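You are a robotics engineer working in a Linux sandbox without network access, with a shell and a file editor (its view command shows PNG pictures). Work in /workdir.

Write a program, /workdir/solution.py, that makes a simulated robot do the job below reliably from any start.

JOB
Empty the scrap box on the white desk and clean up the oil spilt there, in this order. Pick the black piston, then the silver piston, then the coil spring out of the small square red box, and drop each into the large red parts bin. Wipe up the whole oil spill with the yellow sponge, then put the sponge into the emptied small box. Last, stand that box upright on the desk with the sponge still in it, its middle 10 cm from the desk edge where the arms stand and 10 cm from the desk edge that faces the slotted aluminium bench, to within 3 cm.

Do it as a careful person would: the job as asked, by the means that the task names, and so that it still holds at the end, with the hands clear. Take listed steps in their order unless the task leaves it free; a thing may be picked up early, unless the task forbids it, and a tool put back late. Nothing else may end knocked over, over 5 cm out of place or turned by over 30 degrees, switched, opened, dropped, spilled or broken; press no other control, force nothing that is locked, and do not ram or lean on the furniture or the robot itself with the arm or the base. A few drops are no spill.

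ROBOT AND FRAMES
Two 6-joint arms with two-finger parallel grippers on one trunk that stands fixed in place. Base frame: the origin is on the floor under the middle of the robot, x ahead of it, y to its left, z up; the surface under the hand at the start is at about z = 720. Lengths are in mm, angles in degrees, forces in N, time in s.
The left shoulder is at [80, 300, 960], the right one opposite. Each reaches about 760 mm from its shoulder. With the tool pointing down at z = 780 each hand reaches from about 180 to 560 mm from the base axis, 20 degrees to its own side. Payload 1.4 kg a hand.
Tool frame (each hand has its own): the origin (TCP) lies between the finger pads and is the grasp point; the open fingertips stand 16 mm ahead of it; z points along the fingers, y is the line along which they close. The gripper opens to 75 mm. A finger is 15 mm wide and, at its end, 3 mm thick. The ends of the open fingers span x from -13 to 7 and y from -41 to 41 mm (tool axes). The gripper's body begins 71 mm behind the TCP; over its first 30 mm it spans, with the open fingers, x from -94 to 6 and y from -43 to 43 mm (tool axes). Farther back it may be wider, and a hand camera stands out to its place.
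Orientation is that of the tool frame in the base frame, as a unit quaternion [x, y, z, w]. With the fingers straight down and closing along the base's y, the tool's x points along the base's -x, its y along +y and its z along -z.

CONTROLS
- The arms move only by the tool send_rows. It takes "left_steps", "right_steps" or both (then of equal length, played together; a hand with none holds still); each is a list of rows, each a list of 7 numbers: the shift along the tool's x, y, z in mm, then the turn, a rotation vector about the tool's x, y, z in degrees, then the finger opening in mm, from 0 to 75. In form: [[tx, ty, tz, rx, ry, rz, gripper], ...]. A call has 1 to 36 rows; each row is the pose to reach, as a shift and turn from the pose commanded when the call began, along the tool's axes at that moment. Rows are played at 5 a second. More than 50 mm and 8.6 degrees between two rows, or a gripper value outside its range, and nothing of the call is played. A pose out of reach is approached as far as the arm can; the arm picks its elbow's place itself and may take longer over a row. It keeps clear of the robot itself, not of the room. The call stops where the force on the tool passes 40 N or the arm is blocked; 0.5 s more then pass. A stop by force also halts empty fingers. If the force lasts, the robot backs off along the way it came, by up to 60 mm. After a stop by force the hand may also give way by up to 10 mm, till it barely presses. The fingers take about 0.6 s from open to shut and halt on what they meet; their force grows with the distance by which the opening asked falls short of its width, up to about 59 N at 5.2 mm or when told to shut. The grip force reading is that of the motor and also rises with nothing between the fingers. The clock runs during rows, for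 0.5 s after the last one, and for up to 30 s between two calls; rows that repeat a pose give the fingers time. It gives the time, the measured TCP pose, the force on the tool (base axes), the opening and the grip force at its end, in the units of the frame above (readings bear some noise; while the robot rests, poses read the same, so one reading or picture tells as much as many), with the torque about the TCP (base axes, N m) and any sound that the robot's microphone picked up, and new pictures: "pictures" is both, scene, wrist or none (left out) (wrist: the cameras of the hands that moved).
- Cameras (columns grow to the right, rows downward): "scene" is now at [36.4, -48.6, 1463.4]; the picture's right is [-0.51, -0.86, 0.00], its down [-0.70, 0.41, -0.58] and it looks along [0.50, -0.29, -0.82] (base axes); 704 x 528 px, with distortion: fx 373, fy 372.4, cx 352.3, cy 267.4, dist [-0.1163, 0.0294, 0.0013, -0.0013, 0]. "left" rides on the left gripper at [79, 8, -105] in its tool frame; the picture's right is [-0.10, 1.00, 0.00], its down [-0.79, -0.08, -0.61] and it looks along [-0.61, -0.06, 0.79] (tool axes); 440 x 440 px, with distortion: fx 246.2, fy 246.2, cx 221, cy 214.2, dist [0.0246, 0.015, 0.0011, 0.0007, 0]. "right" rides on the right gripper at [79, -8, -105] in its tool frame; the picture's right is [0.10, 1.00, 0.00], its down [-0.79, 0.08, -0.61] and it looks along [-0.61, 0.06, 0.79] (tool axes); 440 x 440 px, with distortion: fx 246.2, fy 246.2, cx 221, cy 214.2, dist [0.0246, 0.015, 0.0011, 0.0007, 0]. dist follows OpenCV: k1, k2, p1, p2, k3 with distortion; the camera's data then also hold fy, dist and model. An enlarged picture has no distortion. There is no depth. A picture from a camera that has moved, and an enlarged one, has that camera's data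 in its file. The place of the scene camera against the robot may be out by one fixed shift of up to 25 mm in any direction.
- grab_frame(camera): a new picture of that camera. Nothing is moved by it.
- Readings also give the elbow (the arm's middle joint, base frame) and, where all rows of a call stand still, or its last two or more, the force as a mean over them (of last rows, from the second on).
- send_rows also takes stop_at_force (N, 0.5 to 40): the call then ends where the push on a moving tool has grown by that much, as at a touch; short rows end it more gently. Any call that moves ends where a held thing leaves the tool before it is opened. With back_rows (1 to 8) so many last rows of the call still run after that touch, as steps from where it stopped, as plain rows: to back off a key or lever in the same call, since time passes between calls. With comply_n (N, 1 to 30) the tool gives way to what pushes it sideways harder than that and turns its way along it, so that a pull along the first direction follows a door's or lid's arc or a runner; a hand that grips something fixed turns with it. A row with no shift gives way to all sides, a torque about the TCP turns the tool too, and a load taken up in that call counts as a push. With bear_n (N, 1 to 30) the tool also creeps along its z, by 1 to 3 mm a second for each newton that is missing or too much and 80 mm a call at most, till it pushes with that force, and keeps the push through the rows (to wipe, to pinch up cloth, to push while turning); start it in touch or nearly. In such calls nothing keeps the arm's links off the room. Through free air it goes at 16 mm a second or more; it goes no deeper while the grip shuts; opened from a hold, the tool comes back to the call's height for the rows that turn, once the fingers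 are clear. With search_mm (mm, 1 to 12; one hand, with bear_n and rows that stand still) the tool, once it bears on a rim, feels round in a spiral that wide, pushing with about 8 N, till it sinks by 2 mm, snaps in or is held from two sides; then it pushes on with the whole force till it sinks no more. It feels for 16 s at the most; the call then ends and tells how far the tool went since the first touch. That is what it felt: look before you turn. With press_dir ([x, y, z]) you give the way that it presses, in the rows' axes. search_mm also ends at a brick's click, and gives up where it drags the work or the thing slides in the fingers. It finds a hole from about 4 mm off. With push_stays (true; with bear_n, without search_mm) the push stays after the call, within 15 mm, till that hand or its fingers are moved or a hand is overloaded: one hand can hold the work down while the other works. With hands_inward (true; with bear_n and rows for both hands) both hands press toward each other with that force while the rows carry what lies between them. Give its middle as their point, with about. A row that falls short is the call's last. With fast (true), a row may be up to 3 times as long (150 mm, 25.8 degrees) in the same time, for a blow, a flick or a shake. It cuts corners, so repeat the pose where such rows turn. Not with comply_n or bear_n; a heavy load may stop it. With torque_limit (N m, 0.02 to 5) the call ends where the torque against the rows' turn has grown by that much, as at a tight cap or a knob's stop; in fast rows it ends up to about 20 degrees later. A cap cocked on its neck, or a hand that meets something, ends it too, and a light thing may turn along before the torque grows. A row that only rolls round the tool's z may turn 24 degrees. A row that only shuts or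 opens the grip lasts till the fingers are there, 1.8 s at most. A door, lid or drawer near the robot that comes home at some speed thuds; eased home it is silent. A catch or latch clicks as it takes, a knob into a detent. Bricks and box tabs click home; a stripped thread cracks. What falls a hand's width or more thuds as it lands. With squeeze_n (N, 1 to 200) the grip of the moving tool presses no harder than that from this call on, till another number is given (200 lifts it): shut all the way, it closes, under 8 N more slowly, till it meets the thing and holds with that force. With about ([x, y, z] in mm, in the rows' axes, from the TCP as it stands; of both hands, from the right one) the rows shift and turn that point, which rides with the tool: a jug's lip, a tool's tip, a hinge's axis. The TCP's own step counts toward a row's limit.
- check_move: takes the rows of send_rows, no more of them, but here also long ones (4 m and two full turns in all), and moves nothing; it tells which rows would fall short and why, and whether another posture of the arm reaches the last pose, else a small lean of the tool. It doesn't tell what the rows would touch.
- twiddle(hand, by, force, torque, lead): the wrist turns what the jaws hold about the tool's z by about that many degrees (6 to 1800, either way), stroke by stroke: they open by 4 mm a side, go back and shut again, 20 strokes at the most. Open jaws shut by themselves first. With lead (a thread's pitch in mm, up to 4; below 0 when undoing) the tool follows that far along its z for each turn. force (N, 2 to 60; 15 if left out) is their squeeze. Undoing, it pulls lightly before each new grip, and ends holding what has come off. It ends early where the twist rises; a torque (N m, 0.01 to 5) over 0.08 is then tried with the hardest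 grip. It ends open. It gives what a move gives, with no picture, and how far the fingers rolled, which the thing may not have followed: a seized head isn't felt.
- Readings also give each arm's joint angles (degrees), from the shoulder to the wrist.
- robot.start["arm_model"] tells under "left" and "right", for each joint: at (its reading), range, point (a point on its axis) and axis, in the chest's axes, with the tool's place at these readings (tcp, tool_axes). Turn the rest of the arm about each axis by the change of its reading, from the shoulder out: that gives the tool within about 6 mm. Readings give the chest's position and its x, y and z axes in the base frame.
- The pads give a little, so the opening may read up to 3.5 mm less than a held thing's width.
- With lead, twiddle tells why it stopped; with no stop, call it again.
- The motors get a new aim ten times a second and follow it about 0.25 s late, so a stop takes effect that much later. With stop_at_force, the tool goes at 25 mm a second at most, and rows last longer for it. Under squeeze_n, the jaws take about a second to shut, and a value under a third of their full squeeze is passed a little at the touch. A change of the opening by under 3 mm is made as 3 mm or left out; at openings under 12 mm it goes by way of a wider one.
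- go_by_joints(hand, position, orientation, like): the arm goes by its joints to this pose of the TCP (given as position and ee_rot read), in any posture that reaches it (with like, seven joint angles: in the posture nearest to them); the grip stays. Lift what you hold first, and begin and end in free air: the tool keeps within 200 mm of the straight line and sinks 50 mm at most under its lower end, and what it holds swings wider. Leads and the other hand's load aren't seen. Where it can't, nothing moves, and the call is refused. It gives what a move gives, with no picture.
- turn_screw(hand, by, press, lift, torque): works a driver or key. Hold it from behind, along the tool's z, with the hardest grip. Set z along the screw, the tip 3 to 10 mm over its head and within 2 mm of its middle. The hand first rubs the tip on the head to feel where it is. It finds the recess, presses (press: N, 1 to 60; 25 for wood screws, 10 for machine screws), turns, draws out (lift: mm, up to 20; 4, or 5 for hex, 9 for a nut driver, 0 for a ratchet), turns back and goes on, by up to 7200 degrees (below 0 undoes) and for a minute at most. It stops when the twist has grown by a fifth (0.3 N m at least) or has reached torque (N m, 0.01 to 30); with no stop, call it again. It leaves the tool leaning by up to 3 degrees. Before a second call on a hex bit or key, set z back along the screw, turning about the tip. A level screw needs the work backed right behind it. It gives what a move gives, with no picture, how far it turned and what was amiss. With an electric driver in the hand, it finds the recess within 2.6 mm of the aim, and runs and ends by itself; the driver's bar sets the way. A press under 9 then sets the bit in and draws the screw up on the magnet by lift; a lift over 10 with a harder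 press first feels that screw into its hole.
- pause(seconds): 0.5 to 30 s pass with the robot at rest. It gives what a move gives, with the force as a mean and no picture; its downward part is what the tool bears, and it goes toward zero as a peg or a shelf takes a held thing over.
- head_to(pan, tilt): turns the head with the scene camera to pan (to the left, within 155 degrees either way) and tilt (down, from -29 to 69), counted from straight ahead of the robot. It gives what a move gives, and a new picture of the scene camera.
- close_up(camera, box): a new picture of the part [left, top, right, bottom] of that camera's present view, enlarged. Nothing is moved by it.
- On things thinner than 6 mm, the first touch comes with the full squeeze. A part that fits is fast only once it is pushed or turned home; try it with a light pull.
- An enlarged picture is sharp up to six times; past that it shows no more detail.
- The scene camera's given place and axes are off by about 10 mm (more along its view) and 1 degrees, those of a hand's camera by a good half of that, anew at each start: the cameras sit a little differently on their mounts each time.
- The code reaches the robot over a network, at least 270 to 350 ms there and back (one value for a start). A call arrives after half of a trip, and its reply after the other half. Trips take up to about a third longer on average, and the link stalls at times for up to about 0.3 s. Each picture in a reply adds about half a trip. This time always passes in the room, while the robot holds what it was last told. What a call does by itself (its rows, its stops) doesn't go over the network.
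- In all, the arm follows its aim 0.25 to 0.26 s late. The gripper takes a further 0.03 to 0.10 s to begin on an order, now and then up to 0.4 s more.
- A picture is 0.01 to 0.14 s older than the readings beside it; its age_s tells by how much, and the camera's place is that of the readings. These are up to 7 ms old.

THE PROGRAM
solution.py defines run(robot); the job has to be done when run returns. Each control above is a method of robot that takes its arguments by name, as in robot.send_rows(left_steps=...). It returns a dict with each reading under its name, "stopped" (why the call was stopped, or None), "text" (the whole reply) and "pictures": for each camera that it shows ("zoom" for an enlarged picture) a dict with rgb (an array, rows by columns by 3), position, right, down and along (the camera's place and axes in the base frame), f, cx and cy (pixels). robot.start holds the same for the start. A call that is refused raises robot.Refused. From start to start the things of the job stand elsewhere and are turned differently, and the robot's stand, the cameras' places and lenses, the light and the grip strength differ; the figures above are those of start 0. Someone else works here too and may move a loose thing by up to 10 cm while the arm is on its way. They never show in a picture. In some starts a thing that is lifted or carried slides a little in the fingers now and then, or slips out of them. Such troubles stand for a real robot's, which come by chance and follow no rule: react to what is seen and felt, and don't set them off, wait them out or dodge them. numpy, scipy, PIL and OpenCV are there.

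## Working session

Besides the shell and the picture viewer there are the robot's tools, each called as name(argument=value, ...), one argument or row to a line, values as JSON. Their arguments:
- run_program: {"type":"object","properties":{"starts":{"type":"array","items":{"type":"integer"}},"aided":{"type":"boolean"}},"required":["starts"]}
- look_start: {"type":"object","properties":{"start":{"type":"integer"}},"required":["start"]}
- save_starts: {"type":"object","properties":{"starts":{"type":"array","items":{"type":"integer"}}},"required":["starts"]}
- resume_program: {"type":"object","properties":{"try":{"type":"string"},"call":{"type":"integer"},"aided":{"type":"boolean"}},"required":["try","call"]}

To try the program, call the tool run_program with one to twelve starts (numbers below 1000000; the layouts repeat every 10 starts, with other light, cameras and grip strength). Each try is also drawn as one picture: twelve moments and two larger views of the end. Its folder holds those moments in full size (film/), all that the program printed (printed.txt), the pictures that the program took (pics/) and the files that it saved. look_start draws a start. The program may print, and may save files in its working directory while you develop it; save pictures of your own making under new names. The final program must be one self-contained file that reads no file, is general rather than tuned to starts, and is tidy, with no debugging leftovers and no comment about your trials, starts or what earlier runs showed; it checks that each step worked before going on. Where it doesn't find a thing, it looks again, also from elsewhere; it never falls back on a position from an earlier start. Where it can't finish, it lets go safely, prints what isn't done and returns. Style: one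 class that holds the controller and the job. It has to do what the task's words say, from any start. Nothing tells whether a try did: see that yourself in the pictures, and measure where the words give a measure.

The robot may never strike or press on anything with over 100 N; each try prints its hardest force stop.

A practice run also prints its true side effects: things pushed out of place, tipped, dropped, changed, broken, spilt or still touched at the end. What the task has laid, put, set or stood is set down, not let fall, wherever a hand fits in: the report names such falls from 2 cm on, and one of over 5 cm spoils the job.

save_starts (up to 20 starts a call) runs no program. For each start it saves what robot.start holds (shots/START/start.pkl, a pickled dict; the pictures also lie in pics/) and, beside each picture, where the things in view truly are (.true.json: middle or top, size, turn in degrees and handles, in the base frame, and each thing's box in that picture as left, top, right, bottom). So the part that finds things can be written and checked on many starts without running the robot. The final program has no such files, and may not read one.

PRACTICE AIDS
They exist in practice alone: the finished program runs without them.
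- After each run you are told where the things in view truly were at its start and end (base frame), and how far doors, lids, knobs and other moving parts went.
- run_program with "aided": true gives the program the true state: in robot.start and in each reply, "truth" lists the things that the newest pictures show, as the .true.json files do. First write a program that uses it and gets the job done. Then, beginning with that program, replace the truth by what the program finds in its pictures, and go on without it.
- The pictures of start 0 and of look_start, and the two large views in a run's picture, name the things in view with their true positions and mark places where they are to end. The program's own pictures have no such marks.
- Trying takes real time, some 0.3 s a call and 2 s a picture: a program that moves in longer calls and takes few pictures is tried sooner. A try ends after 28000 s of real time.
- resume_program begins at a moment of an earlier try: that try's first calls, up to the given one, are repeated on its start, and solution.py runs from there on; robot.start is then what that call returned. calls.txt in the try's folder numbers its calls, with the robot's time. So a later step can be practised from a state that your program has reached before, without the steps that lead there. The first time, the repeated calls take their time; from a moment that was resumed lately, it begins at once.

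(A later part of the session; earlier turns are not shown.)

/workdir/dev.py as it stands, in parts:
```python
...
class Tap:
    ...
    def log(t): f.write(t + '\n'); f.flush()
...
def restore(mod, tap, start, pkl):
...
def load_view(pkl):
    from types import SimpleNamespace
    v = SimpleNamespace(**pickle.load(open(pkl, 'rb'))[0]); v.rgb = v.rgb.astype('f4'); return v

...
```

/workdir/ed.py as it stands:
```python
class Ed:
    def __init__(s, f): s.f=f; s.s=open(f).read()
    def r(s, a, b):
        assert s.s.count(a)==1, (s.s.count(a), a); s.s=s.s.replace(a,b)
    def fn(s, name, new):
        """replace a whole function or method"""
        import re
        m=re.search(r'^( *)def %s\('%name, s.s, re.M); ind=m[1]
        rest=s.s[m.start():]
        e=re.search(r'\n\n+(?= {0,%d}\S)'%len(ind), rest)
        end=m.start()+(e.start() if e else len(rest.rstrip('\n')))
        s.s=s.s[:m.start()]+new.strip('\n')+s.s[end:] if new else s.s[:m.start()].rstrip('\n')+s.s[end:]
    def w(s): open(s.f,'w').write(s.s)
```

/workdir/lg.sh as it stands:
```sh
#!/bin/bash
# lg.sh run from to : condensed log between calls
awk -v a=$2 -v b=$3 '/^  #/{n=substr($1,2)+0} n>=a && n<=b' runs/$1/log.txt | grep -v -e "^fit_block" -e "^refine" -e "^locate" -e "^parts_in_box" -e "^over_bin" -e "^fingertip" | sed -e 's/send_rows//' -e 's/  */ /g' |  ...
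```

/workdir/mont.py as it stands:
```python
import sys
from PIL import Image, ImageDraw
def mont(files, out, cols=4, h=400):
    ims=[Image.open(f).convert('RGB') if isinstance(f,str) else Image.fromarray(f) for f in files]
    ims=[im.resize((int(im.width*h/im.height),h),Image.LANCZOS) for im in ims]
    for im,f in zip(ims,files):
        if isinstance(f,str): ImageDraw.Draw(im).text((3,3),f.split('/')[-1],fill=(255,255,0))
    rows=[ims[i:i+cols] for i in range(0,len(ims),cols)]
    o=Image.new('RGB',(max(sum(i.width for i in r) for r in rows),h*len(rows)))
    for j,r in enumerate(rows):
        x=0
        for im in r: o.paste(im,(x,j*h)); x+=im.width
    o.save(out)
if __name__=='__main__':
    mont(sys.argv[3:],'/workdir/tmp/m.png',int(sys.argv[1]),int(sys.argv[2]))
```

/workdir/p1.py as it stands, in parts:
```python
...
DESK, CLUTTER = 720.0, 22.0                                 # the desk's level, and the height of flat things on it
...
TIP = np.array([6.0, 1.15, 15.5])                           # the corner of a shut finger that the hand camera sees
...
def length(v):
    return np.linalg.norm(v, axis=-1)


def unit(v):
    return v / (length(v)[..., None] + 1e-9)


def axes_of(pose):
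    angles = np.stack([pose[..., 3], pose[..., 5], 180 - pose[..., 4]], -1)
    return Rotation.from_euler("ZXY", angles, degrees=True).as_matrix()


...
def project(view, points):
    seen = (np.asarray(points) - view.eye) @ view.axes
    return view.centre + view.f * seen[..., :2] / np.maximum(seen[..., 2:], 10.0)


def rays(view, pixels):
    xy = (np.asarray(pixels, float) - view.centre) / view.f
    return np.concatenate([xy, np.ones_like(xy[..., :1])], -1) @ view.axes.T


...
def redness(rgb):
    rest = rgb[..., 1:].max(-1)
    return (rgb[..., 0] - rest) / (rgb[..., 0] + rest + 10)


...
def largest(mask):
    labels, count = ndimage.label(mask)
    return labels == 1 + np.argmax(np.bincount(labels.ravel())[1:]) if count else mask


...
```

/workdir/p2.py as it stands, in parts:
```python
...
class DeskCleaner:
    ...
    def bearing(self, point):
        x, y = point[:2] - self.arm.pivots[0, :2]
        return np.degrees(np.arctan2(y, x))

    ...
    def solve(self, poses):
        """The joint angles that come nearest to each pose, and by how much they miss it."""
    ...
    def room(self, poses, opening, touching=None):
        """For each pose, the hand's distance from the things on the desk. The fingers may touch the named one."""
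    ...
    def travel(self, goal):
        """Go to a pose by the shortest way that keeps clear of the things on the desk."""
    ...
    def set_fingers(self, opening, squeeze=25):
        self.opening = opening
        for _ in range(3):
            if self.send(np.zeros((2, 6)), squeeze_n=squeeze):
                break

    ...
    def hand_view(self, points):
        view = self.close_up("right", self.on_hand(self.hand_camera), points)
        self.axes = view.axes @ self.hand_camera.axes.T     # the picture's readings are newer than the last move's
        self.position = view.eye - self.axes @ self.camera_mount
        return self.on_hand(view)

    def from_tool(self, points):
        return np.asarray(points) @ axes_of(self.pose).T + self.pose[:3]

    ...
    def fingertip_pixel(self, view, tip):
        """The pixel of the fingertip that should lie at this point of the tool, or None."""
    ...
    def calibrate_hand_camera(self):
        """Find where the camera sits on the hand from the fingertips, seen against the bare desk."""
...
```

run_program(
  starts=[20,21,22,23,29],
  aided=true,
)

```text
start 20: the program ran to its end; ended at 359 s after 155 calls; force stops 0; side effects: none; picture: runs/012_start20/film.png
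truly, at the start (base frame, mm): large piston middle [439.0, -233.0, 735.0], turned 163.0 degrees; parts bin middle [630.0, -118.0, 784.0], turned 93.0 degrees; small piston middle [398.0, -255.0, 735.0], turned 163.0 degrees; coil spring middle [429.0, -265.0, 732.0], turned 163.0 degrees; sponge middle [320.0, -170.0, 731.0]; reject box middle [419.0, -244.0, 740.0], turned 163.0 degrees; white desk top [520.0, -150.0, 720.0], turned -180.0 degrees; cap pusher middle [655.0, 417.0, 840.0], slid to 0.0 (shut 0.0, open 74.0); space bar middle [551.0, -520.0, 744.0], slid to -0.0 (shut 0.0, open 2.0); network cable middle [535.0, -78.0, 727.0]; hex bolt middle [612.0, -143.0, 729.0], turned 102.0 degrees; escape key middle [654.0, -403.0, 744.0], slid to -0.0 (shut 0.0, open 2.0); hex bolt middle [655.0, -141.0, 729.0], turned -32.0 degrees; laptop middle [569.0, -545.0, 736.0], turned -93.0 degrees; hex bolt middle [652.0, -91.0, 730.0], turned 35.0 degrees; hex bolt middle [696.0, -139.0, 729.0], turned -166.0 degrees
truly, at the end (base frame, mm): large piston middle [448.0, -223.0, 735.0], turned 165.0 degrees; parts bin middle [630.0, -118.0, 784.0], turned 93.0 degrees; small piston middle [411.0, -245.0, 735.0], turned 163.0 degrees; coil spring middle [443.0, -255.0, 732.0], turned 163.0 degrees; sponge middle [320.0, -170.0, 731.0]; reject box middle [433.0, -232.0, 740.0], turned 163.0 degrees; white desk top [520.0, -150.0, 720.0], turned -180.0 degrees; cap pusher middle [655.0, 417.0, 840.0], slid to 0.0 (shut 0.0, open 74.0); wide-bore barrel middle [436.0, 614.0, 816.0], turned 42.0 degrees; space bar middle [551.0, -520.0, 744.0], slid to -0.0 (shut 0.0, open 2.0); sticky note middle [476.0, -659.0, 744.0], turned -89.0 degrees; laptop middle [569.0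, -545.0, 736.0], turned -93.0 degrees; barrel tray middle [380.0, 670.0, 805.0], turned -180.0 degrees; large piston middle [788.0, 268.0, 828.0], turned -180.0 degrees; small piston middle [788.0, 242.0, 828.0], turned -180.0 degrees; escape key middle [654.0, -403.0, 744.0], slid to -0.0 (shut 0.0, open 2.0)
truly, parts that move: cap pusher slides from 0 (shut) to 74 (open) mm: 0 at the start, 0 to 0 on the way, 0 at the end; space bar slides from 0 (shut) to 2 (open) mm: -0 at the start, -0 to -0 on the way, -0 at the end; escape key slides from 0 (shut) to 2 (open) mm: -0 at the start, -0 to -0 on the way, -0 at the end; enter key slides from 0 (shut) to 2 (open) mm: -0 at the start, -0 to -0 on the way, -0 at the end
Stopped, as the black piston is lost or doesn't stay in the fingers. Not done: drop the black piston into the parts bin; drop the silver piston into the parts bin; drop the coil spring into the parts bin; wipe up the oil; put the sponge into the small box; stand the small box at the desk's corner.

start 21: the program ran to its end; ended at 551 s after 214 calls; force stops 0; side effects: none; picture: runs/012_start21/film.png
truly, at the start (base frame, mm): large piston middle [332.0, -252.0, 735.0], turned 78.0 degrees; parts bin middle [645.0, -135.0, 782.0], turned 74.0 degrees; small piston middle [307.0, -213.0, 735.0], turned 77.0 degrees; coil spring middle [300.0, -245.0, 732.0], turned 78.0 degrees; sponge middle [320.0, -120.0, 731.0]; reject box middle [320.0, -233.0, 740.0], turned 78.0 degrees; white desk top [520.0, -100.0, 720.0], turned -180.0 degrees; space bar middle [551.0, -470.0, 744.0], slid to -0.0 (shut 0.0, open 2.0); escape key middle [654.0, -353.0, 744.0], slid to -0.0 (shut 0.0, open 2.0); laptop middle [569.0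, -495.0, 736.0], turned -93.0 degrees; hex bolt middle [661.0, -166.0, 728.0], turned -51.0 degrees; network cable middle [536.0, -28.0, 727.0]; sticky note middle [476.0, -609.0, 744.0], turned -89.0 degrees; hex bolt middle [674.0, -117.0, 728.0], turned 16.0 degrees; hex bolt middle [700.0, -177.0, 728.0], turned 175.0 degrees; enter key middle [585.0, -599.0, 744.0], slid to -0.0 (shut 0.0, open 2.0)
truly, at the end (base frame, mm): parts bin middle [650.0, -135.0, 782.0], turned 75.0 degrees; coil spring middle [303.0, -254.0, 732.0], turned -101.0 degrees; sponge middle [320.0, -120.0, 731.0]; reject box middle [322.0, -233.0, 740.0], turned 83.0 degrees; white desk top [520.0, -100.0, 720.0], turned -180.0 degrees; sticky note middle [476.0, -609.0, 744.0], turned -89.0 degrees; space bar middle [551.0, -470.0, 744.0], slid to -0.0 (shut 0.0, open 2.0); laptop middle [569.0, -495.0, 736.0], turned -93.0 degrees; network cable middle [536.0, -28.0, 727.0]; small piston middle [788.0, 292.0, 828.0], turned -180.0 degrees; large piston middle [788.0, 318.0, 828.0], turned -180.0 degrees; enter key middle [585.0, -599.0, 744.0], slid to -0.0 (shut 0.0, open 2.0); escape key middle [654.0, -353.0, 744.0], slid to -0.0 (shut 0.0, open 2.0); small piston middle [814.0, 292.0, 828.0], turned -180.0 degrees; large piston middle [814.0, 318.0, 828.0], turned -180.0 degrees; barrel tray middle [380.0, 720.0, 805.0], turned -180.0 degrees
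truly, parts that move: space bar slides from 0 (shut) to 2 (open) mm: -0 at the start, -0 to -0 on the way, -0 at the end; escape key slides from 0 (shut) to 2 (open) mm: -0 at the start, -0 to -0 on the way, -0 at the end; enter key slides from 0 (shut) to 2 (open) mm: -0 at the start, -0 to -0 on the way, -0 at the end
Stopped, as the coil spring is lost or doesn't stay in the fingers. Not done: drop the coil spring into the parts bin; wipe up the oil; put the sponge into the small box; stand the small box at the desk's corner.

start 22: the program ran to its end; ended at 516 s after 207 calls; force stops 0; side effects: none; picture: runs/012_start22/film.png
truly, at the start (base frame, mm): large piston middle [436.0, -215.0, 735.0], turned -144.0 degrees; parts bin middle [640.0, -61.0, 783.0], turned 22.0 degrees; small piston middle [429.0, -261.0, 735.0], turned -144.0 degrees; coil spring middle [456.0, -241.0, 732.0], turned -144.0 degrees; sponge middle [370.0, -170.0, 731.0]; reject box middle [433.0, -237.0, 740.0], turned -144.0 degrees; white desk top [570.0, -150.0, 720.0], turned -180.0 degrees; space bar middle [601.0, -520.0, 744.0], slid to -0.0 (shut 0.0, open 2.0); network cable middle [587.0, -77.0, 727.0]; wide-bore barrel middle [486.0, 614.0, 816.0], turned 42.0 degrees; escape key middle [704.0, -403.0, 744.0], slid to -0.0 (shut 0.0, open 2.0); laptop middle [619.0, -545.0, 736.0], turned -93.0 degrees; hex bolt middle [687.0, -112.0, 729.0], turned -169.0 degrees; barrel tray middle [430.0, 670.0, 805.0], turned -180.0 degrees; hex bolt middle [672.0, -73.0, 729.0], turned -35.0 degrees; hex bolt middle [655.0, -33.0, 729.0], turned 99.0 degrees
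truly, at the end (base frame, mm): parts bin middle [653.0, -69.0, 782.0], turned 19.0 degrees; small piston middle [695.0, -46.0, 735.0], turned -103.0 degrees; coil spring middle [406.0, -142.0, 728.0], turned -116.0 degrees; sponge middle [370.0, -170.0, 731.0]; reject box middle [433.0, -240.0, 740.0], turned -144.0 degrees; white desk top [570.0, -150.0, 720.0], turned -180.0 degrees; space bar middle [601.0, -520.0, 744.0], slid to -0.0 (shut 0.0, open 2.0); sticky note middle [526.0, -659.0, 744.0], turned -89.0 degrees; laptop middle [619.0, -545.0, 736.0], turned -93.0 degrees; hex bolt middle [654.0, -2.0, 728.0], turned -131.0 degrees; large piston middle [838.0, 268.0, 828.0], turned -180.0 degrees; small piston middle [838.0, 242.0, 828.0], turned -180.0 degrees
truly, parts that move: space bar slides from 0 (shut) to 2 (open) mm: -0 at the start, -0 to -0 on the way, -0 at the end; escape key slides from 0 (shut) to 2 (open) mm: -0 at the start, -0 to -0 on the way, -0 at the end; laptop lid turns from 0 (shut) to 130 (open) degrees: 112 at the start, 112 to 112 on the way, 112 at the end
Stopped, as the coil spring is lost or doesn't stay in the fingers. Not done: drop the coil spring into the parts bin; wipe up the oil; put the sponge into the small box; stand the small box at the desk's corner.

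start 23: the program ran to its end; ended at 400 s after 153 calls; force stops 0; side effects: none; picture: runs/012_start23/film.png
truly, at the start (base frame, mm): large piston middle [509.0, -269.0, 735.0], turned -102.0 degrees; parts bin middle [762.0, -130.0, 782.0], turned 14.0 degrees; small piston middle [534.0, -308.0, 735.0], turned -102.0 degrees; coil spring middle [541.0, -276.0, 732.0], turned -102.0 degrees; sponge middle [420.0, -220.0, 731.0]; reject box middle [521.0, -288.0, 740.0], turned -102.0 degrees; white desk top [620.0, -200.0, 720.0], turned -180.0 degrees; wide-bore barrel middle [424.0, 564.0, 816.0], turned 116.0 degrees; narrow-bore barrel middle [480.0, 564.0, 816.0], turned 79.0 degrees; wide-bore barrel middle [424.0, 620.0, 816.0], turned 5.0 degrees; wide-bore barrel middle [536.0, 564.0, 816.0], turned 42.0 degrees; narrow-bore barrel middle [480.0, 620.0, 816.0], turned -32.0 degrees; barrel tray middle [480.0, 620.0, 805.0], turned -180.0 degrees
truly, at the end (base frame, mm): parts bin middle [762.0, -130.0, 782.0], turned 14.0 degrees; coil spring middle [709.0, -252.0, 728.0], turned -26.0 degrees; sponge middle [420.0, -220.0, 731.0]; reject box middle [523.0, -290.0, 740.0], turned -102.0 degrees; white desk top [620.0, -200.0, 720.0], turned -180.0 degrees; wide-bore barrel middle [424.0, 564.0, 816.0], turned 116.0 degrees; narrow-bore barrel middle [480.0, 564.0, 816.0], turned 79.0 degrees; wide-bore barrel middle [424.0, 620.0, 816.0], turned 5.0 degrees; wide-bore barrel middle [536.0, 564.0, 816.0], turned 42.0 degrees; narrow-bore barrel middle [480.0, 620.0, 816.0], turned -32.0 degrees; barrel tray middle [480.0, 620.0, 805.0], turned -180.0 degrees; space bar middle [651.0, -570.0, 744.0], slid to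 -0.0 (shut 0.0, open 2.0)
truly, parts that move: space bar slides from 0 (shut) to 2 (open) mm: -0 at the start, -0 to -0 on the way, -0 at the end; escape key slides from 0 (shut) to 2 (open) mm: -0 at the start, -0 to -0 on the way, -0 at the end
Stopped, as the coil spring lies out of reach. Not done: drop the coil spring into the parts bin; wipe up the oil; put the sponge into the small box; stand the small box at the desk's corner.

start 29: the program ran to its end; ended at 152 s after 59 calls; force stops 0; side effects: piston black on the floor; picture: runs/012_start29/film.png
truly, at the start (base frame, mm): large piston middle [310.0, -360.0, 735.0], turned -41.0 degrees; parts bin middle [635.0, -175.0, 782.0], turned 139.0 degrees; small piston middle [357.0, -358.0, 735.0], turned -42.0 degrees; coil spring middle [332.0, -336.0, 732.0], turned -41.0 degrees; sponge middle [320.0, -220.0, 731.0]; reject box middle [333.0, -359.0, 740.0], turned -41.0 degrees; white desk top [520.0, -200.0, 720.0], turned -180.0 degrees; cap pusher middle [655.0, 367.0, 840.0], slid to 0.0 (shut 0.0, open 74.0); network cable middle [536.0, -128.0, 727.0]; hex bolt middle [641.0, -206.0, 728.0], turned 148.0 degrees; space bar middle [551.0, -570.0, 744.0], slid to -0.0 (shut 0.0, open 2.0); hex bolt middle [696.0, -143.0, 728.0], turned -120.0 degrees; laptop middle [569.0, -595.0, 736.0], turned -93.0 degrees; large piston middle [788.0, 218.0, 828.0], turned -180.0 degrees; small piston middle [788.0, 192.0, 828.0], turned -180.0 degrees; large piston middle [814.0, 218.0, 828.0], turned -180.0 degrees
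truly, at the end (base frame, mm): large piston middle [393.0, -211.0, 11.0], turned 94.0 degrees; parts bin middle [635.0, -175.0, 782.0], turned 139.0 degrees; small piston middle [357.0, -358.0, 735.0], turned -41.0 degrees; coil spring middle [332.0, -336.0, 732.0], turned -41.0 degrees; sponge middle [320.0, -220.0, 731.0]; reject box middle [333.0, -359.0, 740.0], turned -41.0 degrees; white desk top [520.0, -200.0, 720.0], turned -180.0 degrees; cap pusher middle [655.0, 367.0, 840.0], slid to 0.0 (shut 0.0, open 74.0); narrow-bore barrel middle [380.0, 564.0, 816.0], turned 79.0 degrees; wide-bore barrel middle [436.0, 564.0, 816.0], turned 42.0 degrees; wide-bore barrel middle [324.0, 564.0, 816.0], turned 116.0 degrees; barrel tray middle [380.0, 620.0, 805.0], turned -180.0 degrees; space bar middle [551.0, -570.0, 744.0], slid to -0.0 (shut 0.0, open 2.0); laptop middle [569.0, -595.0, 736.0], turned -93.0 degrees; sticky note middle [476.0, -709.0, 744.0], turned -89.0 degrees; large piston middle [788.0, 218.0, 828.0], turned -180.0 degrees
truly, parts that move: cap pusher slides from 0 (shut) to 74 (open) mm: 0 at the start, 0 to 0 on the way, 0 at the end; space bar slides from 0 (shut) to 2 (open) mm: -0 at the start, -0 to -0 on the way, -0 at the end; escape key slides from 0 (shut) to 2 (open) mm: -0 at the start, -0 to -0 on the way, -0 at the end
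Stopped, as the black piston is lost or doesn't stay in the fingers. Not done: drop the black piston into the parts bin; drop the silver piston into the parts bin; drop the coil spring into the parts bin; wipe up the oil; put the sponge into the small box; stand the small box at the desk's corner.
```

```bash
cd /workdir; python3 summ.py runs/012* | sed 's/MOVED#[0-9]*:\(silver piston\|black piston\|coil spring\)\[[^]]*\] MOVED/MOVED/g'; head -1 runs/012_start20/log.txt; grep -h -m1 "^/" runs/012_start20/log.txt;  ./lg.sh 012_start20 16 36 140 | grep -v -e INHAND -e "^match_part" -e "close_up"
```

```text
012_start20 155 MOVED#26:silver piston[7. 8. 0.] MOVED#26:box[ 7. 10.  0.] MOVED#29:black piston[-4.  1.  0.] P!#32 P!#48 P!#58 P!#84 P!#112 P!#124 P!#138 P!#154
012_start21 214 P [SLIP black piston#26] D!#29 stray P D P [SLIP silver piston#65] D!#68 stray P!#87 stray P D MOVED#127:box[ 0. -5.  0.] MOVED#128:box[-2.  5.  0.] P!#131 P [SLIP coil spring#145] D!#149 stray NOTFOUND#156 stray P!#180 stray NOTFOUND#186 stray NOTFOUND#192 stray P!#207 stray NOTFOUND#213
012_start22 207 P [SLIP black piston#31] D!#34 stray P D P [SLIP silver piston#71] D!#74 P D P [SLIP coil spring#110] MOVED#111:parts bin[14. -8. -1.] D!#113 stray P!#126 stray P!#140 stray P!#154 stray P!#164 stray P!#178 stray P!#194 stray P!#206
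012_start23 153 P [SLIP black piston#26] D!#29 stray P!#43 stray P D P [SLIP silver piston#92] D!#96 stray NOTFOUND#100 P D P [SLIP coil spring#142] D!#145 stray
012_start29 59 P [SLIP black piston#27] D!#30 stray NOTFOUND#35 stray NOTFOUND#39 stray NOTFOUND#43 stray NOTFOUND#47 stray NOTFOUND#51 stray NOTFOUND#55 stray NOTFOUND#59
   TRUTH large piston [ 439. -233.  735.    0.    0.] 163.0
/workdir/runs/012_start20
see_box True [ 426.1 -232.6 720. -14.4] rise 14.5 slant [ 0.8 2.1 -0. ]
look_into_box(0) -> <view>
find_part(black piston, 0) -> ((black piston, False, [ 446.1 -221.1 724. 0. ], 0.91, 0.77), ((silver piston, False, [ 405.6 -245.1 724. 0. ]
rim() -> <(208, 3)>
plan_pinch((black piston, False, [ 446.1 -221.1 724. 0. ], 0.91, 0.77), ((silver piston, False, [ 405.6 -245.1 724. 0. ], 0.97, 0.90), (coil
 #17 [2] t=38.5 p=[436.5, -232.8, 804.0] F=[-0.6, -1.4, 0.9] w=15.0/0.2 
 #18 [20] t=43.6 p=[437.8, -236.3, 776.7] F=[-3.5, -0.5, 2.7] w=15.0/0.2 
 move to [ 439. -235.6 792. 64. 32. 0. ] err [-1.2 -0.7 -0.8 -0.2 0.3 0.2] True
see_box True [ 423.4 -226.8 720. -15.6] rise 5.4 slant [ 0.8 3.9 -0. ]
 #20 [7] t=46.6 p=[435.1, -229.1, 784.7] F=[2.5, -0.6, -1.6] w=15.0/0.0 
 move to [ 436.4 -230.1 792. 62.9 32. 0. ] err [-1.3 1. -1.9 -0.2 0. 0.6] True
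 #21 [7] t=48.8 p=[436.8, -230.7, 786.0] F=[1.1, -0.2, -2.9] w=15.0/0.1 
 move to [ 436.4 -230.1 792. 62.9 32. 0. ] err [ 0.4 -0.6 -0.6 -0.4 0.2 0. ] True
see_box True [ 424.1 -226.3 720. -15.8] rise 4.2 slant [ 0.9 4.3 -0. ]
 #23 [9] t=52.1 p=[439.3, -228.2, 760.0] F=[0.0, -1.3, 1.9] w=15.0/0.0 
 move to [ 437.2 -229.7 762.5 62.7 32. 0. ] err [ 2.1 1.5 1.7 0.3 0.2 -0.2] True
see_box True [ 423.7 -224.8 720. -15.7] rise 4.7 slant [ 0.8 4.3 -0. ]
 #25 [7] t=55.0 p=[437.9, -227.4, 758.6] F=[1.3, -0.3, 2.3] w=15.0/0.0 
 move to [ 436.8 -228.1 762.5 62.8 32. 0. ] err [ 1.1 0.7 0.8 -0.1 0.4 -0.1] True
home_in([ 443. -227.5 748. 64. 32. 0. ], [ 426.1 -232.6 720. -14.4], fn, ([-3.9 -8.1 44. 0. 0. 0. ], [-3.9 -8.1 14.4 0. 0. 0. ])) -> [ 440.7
 #26 [9] t=57.7 p=[445.4, -219.6, 748.2] F=[-2.9, -1.7, 3.2] w=15.0/0.0 
 TRUTH large piston [ 445. -225. 735. 0. 0.] 164.0
 TRUTH small piston [ 405. -247. 735. 0. 0.] 164.0
 TRUTH coil spring [ 436. -257. 732. 0. 0.] 164.0
 TRUTH reject box [ 426. -234. 740. 164. 0.] 164.0
 move to [ 440.7 -220. 748. 62.8 32. 0. ] err [ 4.7 0.4 4.8 -0.2 0.6 -0.5] True
 #27 [8] t=60.1 p=[446.8, -219.0, 747.5] F=[0.8, -1.8, 3.8] w=15.0/0.3 
 TRUTH large piston [ 447. -224. 735. 0. 1.] 164.0
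 TRUTH coil spring [ 438. -256. 732. 0. 0.] 164.0
 TRUTH reject box [ 428. -234. 740. 164. 0.] 164.0
 move to [ 440.7 -220. 748. 62.8 32. 0. ] err [ 6.1 1. 4.1 0.1 1. -1.1] True
 #28 [8] t=62.6 p=[446.7, -218.6, 747.3] F=[-1.9, -0.5, 5.7] w=15.1/0.5 
 move to [ 440.7 -220. 748. 62.8 32. 0. ] err [ 6. 1.4 3.9 -0. 0.8 -0.8] True
settle([ 440.7 -220. 748. 62.8 32. 0. ]) -> False
 #29 [8] t=65.1 p=[442.0, -219.2, 758.0] F=[1.2, -0.2, -2.9] w=15.0/0.0 
 TRUTH large piston [ 443. -223. 735. 0. 0.] 165.0
 move to [ 446.7 -218.6 769. 62.7 32.8 -0.8] err [-4.7 -0.6 -6.3 0. -0.7 1. ] True
 #30 [7] t=67.3 p=[444.9, -218.4, 759.8] F=[0.5, 0.4, -3.0] w=15.0/0.1 
 move to [ 446.7 -218.6 769. 62.7 32.8 -0.8] err [-1.8 0.2 -4.5 0.1 -0.6 0.6] True
see_box True [ 433.3 -214.1 720. -15.9] rise 3.5 slant [ 0.6 4.4 -0. ]
 #32 [9] t=70.6 p=[442.1, -218.4, 798.6] F=[0.8, -1.0, -2.6] w=15.0/0.2 
 move to [ 444.6 -218.9 805. 62.8 32. -0.3] err [-2.5 0.5 -2.9 0.2 -0.3 0.7] True
leave_box() -> None
pick_part((black piston, False, [ 446.1 -221.1 724. 0. ], 0.91, 0.77), ((silver piston, False, [ 405.6 -245.1 724. 0. ], 0.97, 0.90), (coil 
 #33 [22] t=76.2 p=[442.0, -211.9, 847.0] F=[-5.4, -0.1, 0.3] w=15.0/0.1 
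 move to [ 443. -211.3 850.3 13. 0. 0. ] err [-1. -0.6 0.2 0.1 -0.1 -0.3] True
look_at([ 433.3 -214.1 720. -15.9], 58, 0) -> None
see_box True [ 438.3 -226. 720. -14.9] rise 14.1 slant [ 0.2 2.3 -0. ]
see_box True [ 438.3 -225.7 720. -14.9] rise 14.1 slant [ 0.4 2.3 -0. ]
look_into_box(0) -> <view>
find_part(black piston, 0) -> ((black piston, False, [ 453.3 -214.7 724. 0. ], 0.92, 0.79), ((silver piston, False, [ 416.8 -239.2 724. 0. ]
rim() -> <(208, 3)>
plan_pinch((black piston, False, [ 453.3 -214.7 724. 0. ], 0.92, 0.79), ((silver piston, False, [ 416.8 -239.2 724. 0. ], 0.97, 0.90), (coil
 #36 [2] t=79.8 p=[442.2, -211.9, 847.0] F=[-4.1, -0.9, 0.2] w=15.0/0.0 
```

```bash
cd /workdir && ./lg.sh 012_start20 1 16 160 | grep -v -e INHAND -e "^match_part" -e "close_up" | head -50; grep fingertip runs/012_start20/log.txt; python3 - <<'EOF'
import pickle,glob,numpy as np
np.set_printoptions(suppress=True,precision=1)
for d in sorted(glob.glob('/workdir/runs/01[02]*')):
    s=pickle.load(open(sorted(glob.glob(d+'/v*.pkl'))[-1],'rb'))[1]
    print(d[-11:], s['hand_camera'].eye, s['camera_mount'], s['rise'])
EOF
ls runs/012_start20/*.jpg | head -8; python3 mont.py 3 440 runs/012_start20/v0{07,16,19,22,24,31}.jpg
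```

```text
 #1 [8] t=2.4 p=[397.6, -302.2, 897.1] F=[-0.1, 0.2, -2.6] w=75.0/0.0 
 move to [ 398.2 -302. 899.6 0.1 0.2 -0.1] err [-0.6 -0.2 -2.5 0. -0.3 0. ] True
 #2 [14] t=6.3 p=[300.6, -419.6, 961.4] F=[1.8, -0.1, 0.1] w=75.0/0.0 
 move to [ 300. -420. 960. -25. 15. 0.] err [0.6 0.4 1.4 0.2 0.4 0.1] True
 #3 head_to[0] t=7.7 p=[300.6, -419.7, 961.4] F=[2.1, -0.1, 0.7] w=75.0/0.0 
sponge_in_box(<view>) -> False
survey() -> <view>
find_goal(<view>) -> None
find_spill(<view>) -> None
 #5 [2] t=10.5 p=[300.5, -419.7, 961.3] F=[1.4, -0.3, 0.7] w=75.0/0.0 
 #6 [17] t=15.0 p=[309.3, -149.4, 820.8] F=[-2.7, -2.3, 0.5] w=75.0/0.1 
 move to [ 308.3 -149. 820. 15.7 0. 0. ] err [ 1. -0.4 0.8 -0.3 0.2 -0. ] True
calibrate_hand_camera() -> None
 #9 [12] t=19.8 p=[421.2, -254.5, 852.3] F=[-4.7, 0.4, -0.9] w=75.0/0.1 
 move to [ 420.4 -256.1 850.3 6.9 0. 0. ] err [ 0.8 1.6 2. 0.1 0.3 -0.1] True
look_at([ 410.4 -257.9 720. -18.1], 58, 0) -> None
see_box True [ 427.9 -237.5 720. -14.7] rise 15.1 slant [0.9 1.7 0. ]
see_box True [ 427.3 -237.9 720. -14.7] rise 15.5 slant [ 0.7 2.1 -0. ]
look_into_box() -> <view>
 #12 [16] t=25.4 p=[298.4, -418.9, 944.6] F=[2.8, -0.1, 0.4] w=75.0/0.0 
 move to [ 300. -420. 960. -25. 15. 0.] err [-1.6 1.1 0.1 0. 0.1 0.1] True
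align_head_camera() -> None
sponge_in_box(<view>) -> False
survey() -> <view>
find_goal(<view>) -> None
find_spill(<view>) -> None
prepare() -> None
 #15 [19] t=32.4 p=[435.5, -232.8, 804.3] F=[-4.5, -1.0, 0.3] w=75.0/0.1 
 move to [ 436.3 -232.9 820.3 24.6 0. 0. ] err [-0.8 0.1 -0.5 -0.1 0. 0.3] True
look_at([ 427.3 -237.6 720. -17.6], 58, 0) -> None
see_box True [ 426.1 -232.6 720. -14.4] rise 14.5 slant [ 0.8 2.1 -0. ]
look_into_box(0) -> <view>
find_part(black piston, 0) -> ((black piston, False, [ 446.1 -221.1 724. 0. ], 0.91, 0.77), ((silver piston, False, [ 405.6 -245.1 724. 0. ], 0.97, 0.90), (coil
rim() -> <(208, 3)>
plan_pinch((black piston, False, [ 446.1 -221.1 724. 0. ], 0.91, 0.77), ((silver piston, False, [ 405.6 -245.1 724. 0. ], 0.97, 0.90), (coil spring, False, [ 43
fingertip_pixel(<view>, [ 6.  38.6 15.5]) -> [347.9 231.9]
fingertip_pixel(<view>, [  6.  -38.6  15.5]) -> [ 53.4 207.7]
/010_start1 [ 70.5  -7.9 -91.6] [  79.7   -7.2 -104.5] [0.  0.  3.9]
010_start10 [  83.2   -4.2 -106.2] [  79.7   -7.9 -104.5] [0.  0.  0.1]
010_start11 [  76.5  -13.1 -100.8] [  79.2   -7.4 -104.6] [0.  0.  1.4]
010_start12 [  81.2   -4.9 -100. ] [  79.4   -8.3 -104.5] [0.  0.  1.1]
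010_start13 [ 72.9  -9.4 -98.5] [  79.8   -7.3 -104.5] [ 0.   0.  -2.4]
010_start14 [  84.8   -6.4 -104.8] [  78.8   -7.7 -104.7] [0.  0.  3.8]
010_start17 [  76.6   -8.  -106.2] [  79.5   -7.6 -104.5] [0.  0.  3.1]
/010_start6 [  83.1   -9.4 -107. ] [  79.3   -7.2 -104.5] [0.  0.  5.4]
/010_start8 [  81.7  -15.  -100.8] [  78.7   -7.8 -104.5] [ 0.   0.  -0.4]
/010_start9 [ 78.1  -4.2 -95.7] [  78.7   -7.3 -104.5] [ 0.   0.  -0.4]
012_start20 [ 68.1  -0.6 -84.7] [  79.7   -8.1 -104.3] [ 0.   0.  11.7]
012_start21 [  80.5  -10.8 -117.3] [ 76.3  -7.4 -98.5] [0. 0. 3.]
012_start22 [  85.5   -8.9 -108.4] [  80.    -7.6 -104.5] [0.  0.  2.7]
012_start23 [  77.4   -6.8 -105.1] [  79.1   -7.6 -104.5] [0.  0.  1.5]
012_start29 [  73.2  -11.7 -101.3] [  78.5   -7.5 -104.4] [0.  0.  3.3]
runs/012_start20/v004.jpg
runs/012_start20/v007.jpg
runs/012_start20/v008.jpg
runs/012_start20/v010.jpg
runs/012_start20/v011.jpg
runs/012_start20/v013.jpg
runs/012_start20/v014.jpg
runs/012_start20/v016.jpg
```

View /workdir/tmp/m.png

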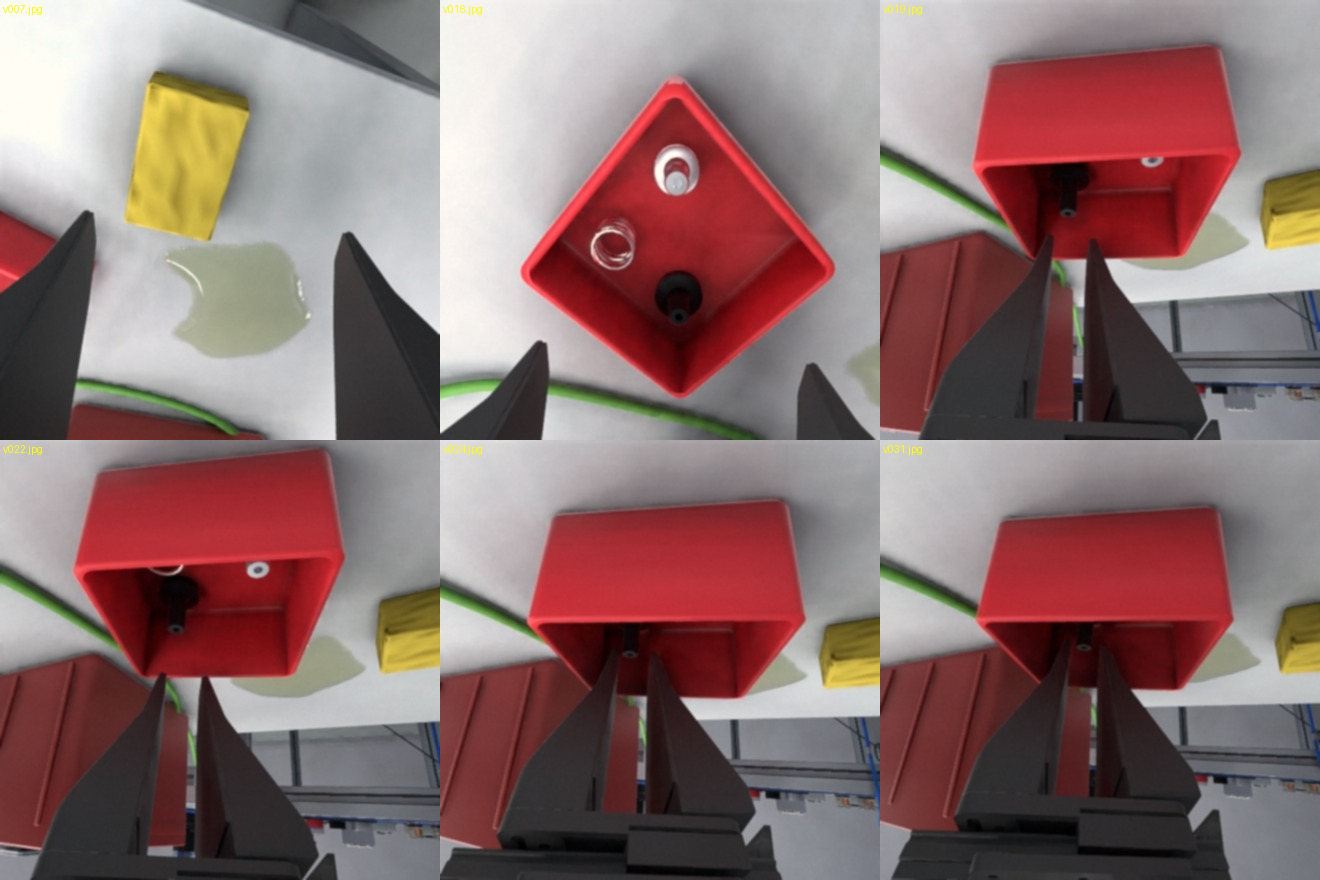

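```bash
cd /workdir && python3 - <<'EOF'
from ed import Ed
e=Ed('p2.py')
e.fn('fingertip_pixel','''    def fingertip_pixel(self, view, tip):
        """The pixel of the fingertip that should lie at this point of the tool, or None."""
        found = project(view, self.from_tool(tip))
        ahead = project(view, self.from_tool(tip - self.hand_camera.axes[:, 1] * [1, 0, 1])) - found
        scale, ahead, light = length(ahead), unit(ahead), view.rgb.max(-1)
        pixels = np.moveaxis(np.indices(light.shape)[::-1], 0, -1)
        for reach, level in ((32, 0.25), (7, 0.5)):
            near = length(pixels - found) < reach * scale
            dark, bright = np.percentile(light[near], [2, 60])
            finger = pixels[largest(near & (light < dark + level * (bright - dark)) & (redness(view.rgb) < 0.15))]
            if len(finger) < reach * scale ** 2 or dark > 0.7 * bright:
                return None
            out = finger @ ahead
            end = np.sort(out)[-3:].mean()
            middle = finger[out > end - 1.5 * scale].mean(0)
            found = middle + ahead * (end - middle @ ahead)
        return found
''')
e.fn('calibrate_hand_camera','''    def calibrate_hand_camera(self):
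        """Find where the camera sits on the hand from the fingertips, seen against two parts of the desk."""
        self.set_fingers(75.0)
        spots = self.goal + np.array([[-40, -35], [-15, -60], [-40, -70], [0, -40], [-60, -280], [-60, -250]])
        poses, eyes = np.array([[*spot, DESK + 100, self.bearing(spot) / 2, 0, 0] for spot in spots]), []
        for pose in poses[self.room(poses, 75) > 10]:
            self.travel(pose)
            tips = np.array([(TIP + [0, self.width / 2, 0]) * [1, side, 1] for side in (1, -1)])
            view = self.hand_view(self.from_tool(tips * [1, 1.8, 1]))
            pixels = [self.fingertip_pixel(view, tip) for tip in tips]
            if any(pixel is None for pixel in pixels):
                continue
            across = [np.eye(3) - np.outer(way, way) for way in unit(rays(view, pixels)) @ axes_of(self.pose)]
            eye = np.linalg.solve(sum(across), sum(a @ tip for a, tip in zip(across, tips)))
            if length(across[0] @ (tips[0] - eye)) > 2.5 or length(eye - self.hand_camera.eye) > 45:
                continue
            for other in eyes:
                if length(eye - other) < 2.5:
                    self.hand_camera.eye = (eye + other) / 2
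                    return
            eyes.append(eye)
        raise RuntimeError("the hand camera doesn't show the fingertips clearly")
''')
e.w()
EOF
cat > tmp/t5.py <<'EOF'
import sys,glob,re,pickle; sys.path.insert(0,'/workdir')
import dev
from mont import mont
exec(open('p1.py').read()+open('p2.py').read())
ims=[]
for d in sorted(glob.glob('runs/00[89]*')+glob.glob('runs/01*')):
    t=open(d+'/log.txt').read(); m=re.search(r'#(\d+) close_up right',t)
    if not m: continue
    f=f'{d}/v{int(m[1]):03d}.pkl'; job=dev.restore(globals(),None,0,f); v=dev.load_view(f)
    tips = np.array([(TIP + [0, job.width / 2, 0]) * [1, side, 1] for side in (1, -1)])
    px=[job.fingertip_pixel(v,tip) for tip in tips]
    old=[np.array(x.split(),float) for x in re.findall(r'fingertip_pixel.*-> \[(.*)\]',t)[:2]]
    across = [np.eye(3) - np.outer(way, way) for way in unit(rays(v, px)) @ axes_of(job.pose)]
    eye = np.linalg.solve(sum(across), sum(a @ tip for a, tip in zip(across, tips)))
    print(d[5:], px[0]-old[0], px[1]-old[1], eye, round(length(across[0] @ (tips[0] - eye)),2))
    for p in px:
        c=cv2.getRectSubPix(v.rgb.clip(0,255).astype('u1'),(31,31),tuple(map(float,p))); c=cv2.resize(c,None,fx=3,fy=3); c[45:48,45:48]=(0,255,0); ims.append(c)
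mont(ims,'tmp/m.png',12,93)
EOF
python3 tmp/t5.py
```

```text
008_start0 [-0.1 -0. ] [ 0.1 -0.1] [  83.9  -11.6 -103.6] 0.44
008_start2 [-0.1  0. ] [20.9 47.2] [  77.4   -7.8 -100.2] 0.57
008_start3 [ 0. -0.] [-0.  0.] [  78.3  -11.9 -101. ] 0.21
008_start4 [-0.1 -0.3] [ 0. -0.] [  85.8   -8.  -113.4] 0.03
009_start3 [ 0. -0.] [-0.  0.] [  78.3  -11.9 -100.9] 0.21
009_start4 [-0.1 -0.3] [-21.7  80.5] [  82.1   -8.1 -114.3] 3.71
009_start5 [-0. -0.] [74.5 41.5] [  78.5   -4.4 -106.9] 0.35
009_start7 [0.2 0. ] [-0.  0.] [  89.6   -3.4 -111.1] 0.35
010_start1 [0.1 0. ] [ 0.3 -0.6] [ 70.4  -8.  -91.7] 0.13
010_start10 [-0.1 -0. ] [-0.2 -0. ] [  83.2   -4.2 -106.2] 0.12
010_start11 [ 0. -0.] [-0. -0.] [  76.5  -13.1 -100.8] 0.01
010_start12 [-0. -0.] [-0. -0.] [  81.2   -4.9 -100. ] 0.08
010_start13 [ 0.1 -0.4] [91.  13.5] [ 72.9  -9.4 -98.5] 0.18
010_start14 [0.1 0. ] [-0.2  0. ] [  84.7   -6.4 -104.7] 0.05
010_start17 [0.  0.4] [-0.1  0.2] [  76.7   -8.  -106.1] 0.33
010_start6 [-0. -0.] [-0.  0.] [  83.1   -9.4 -107. ] 0.05
010_start8 [-0.  0.] [0. 0.] [  81.7  -15.  -100.8] 0.63
010_start9 [-0. -0.] [-0.1  0. ] [ 78.   -4.2 -95.6] 0.21
012_start20 [0. 0.] [34.   2.6] [ 75.9  -5.5 -97.3] 0.09
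012_start21 [ 0.1 -0. ] [0.1 0. ] [  80.5  -10.9 -117.3] 0.23
012_start22 [-0.  0.] [ 9.4 18.2] [ 63.   -1.8 -89.2] 8.47
012_start23 [ 0. -0.] [ 0.3 -0.7] [  77.4   -6.8 -105.3] 0.08
012_start29 [-0. -0.] [-0.1 -0.1] [  73.2  -11.7 -101.2] 0.33
```

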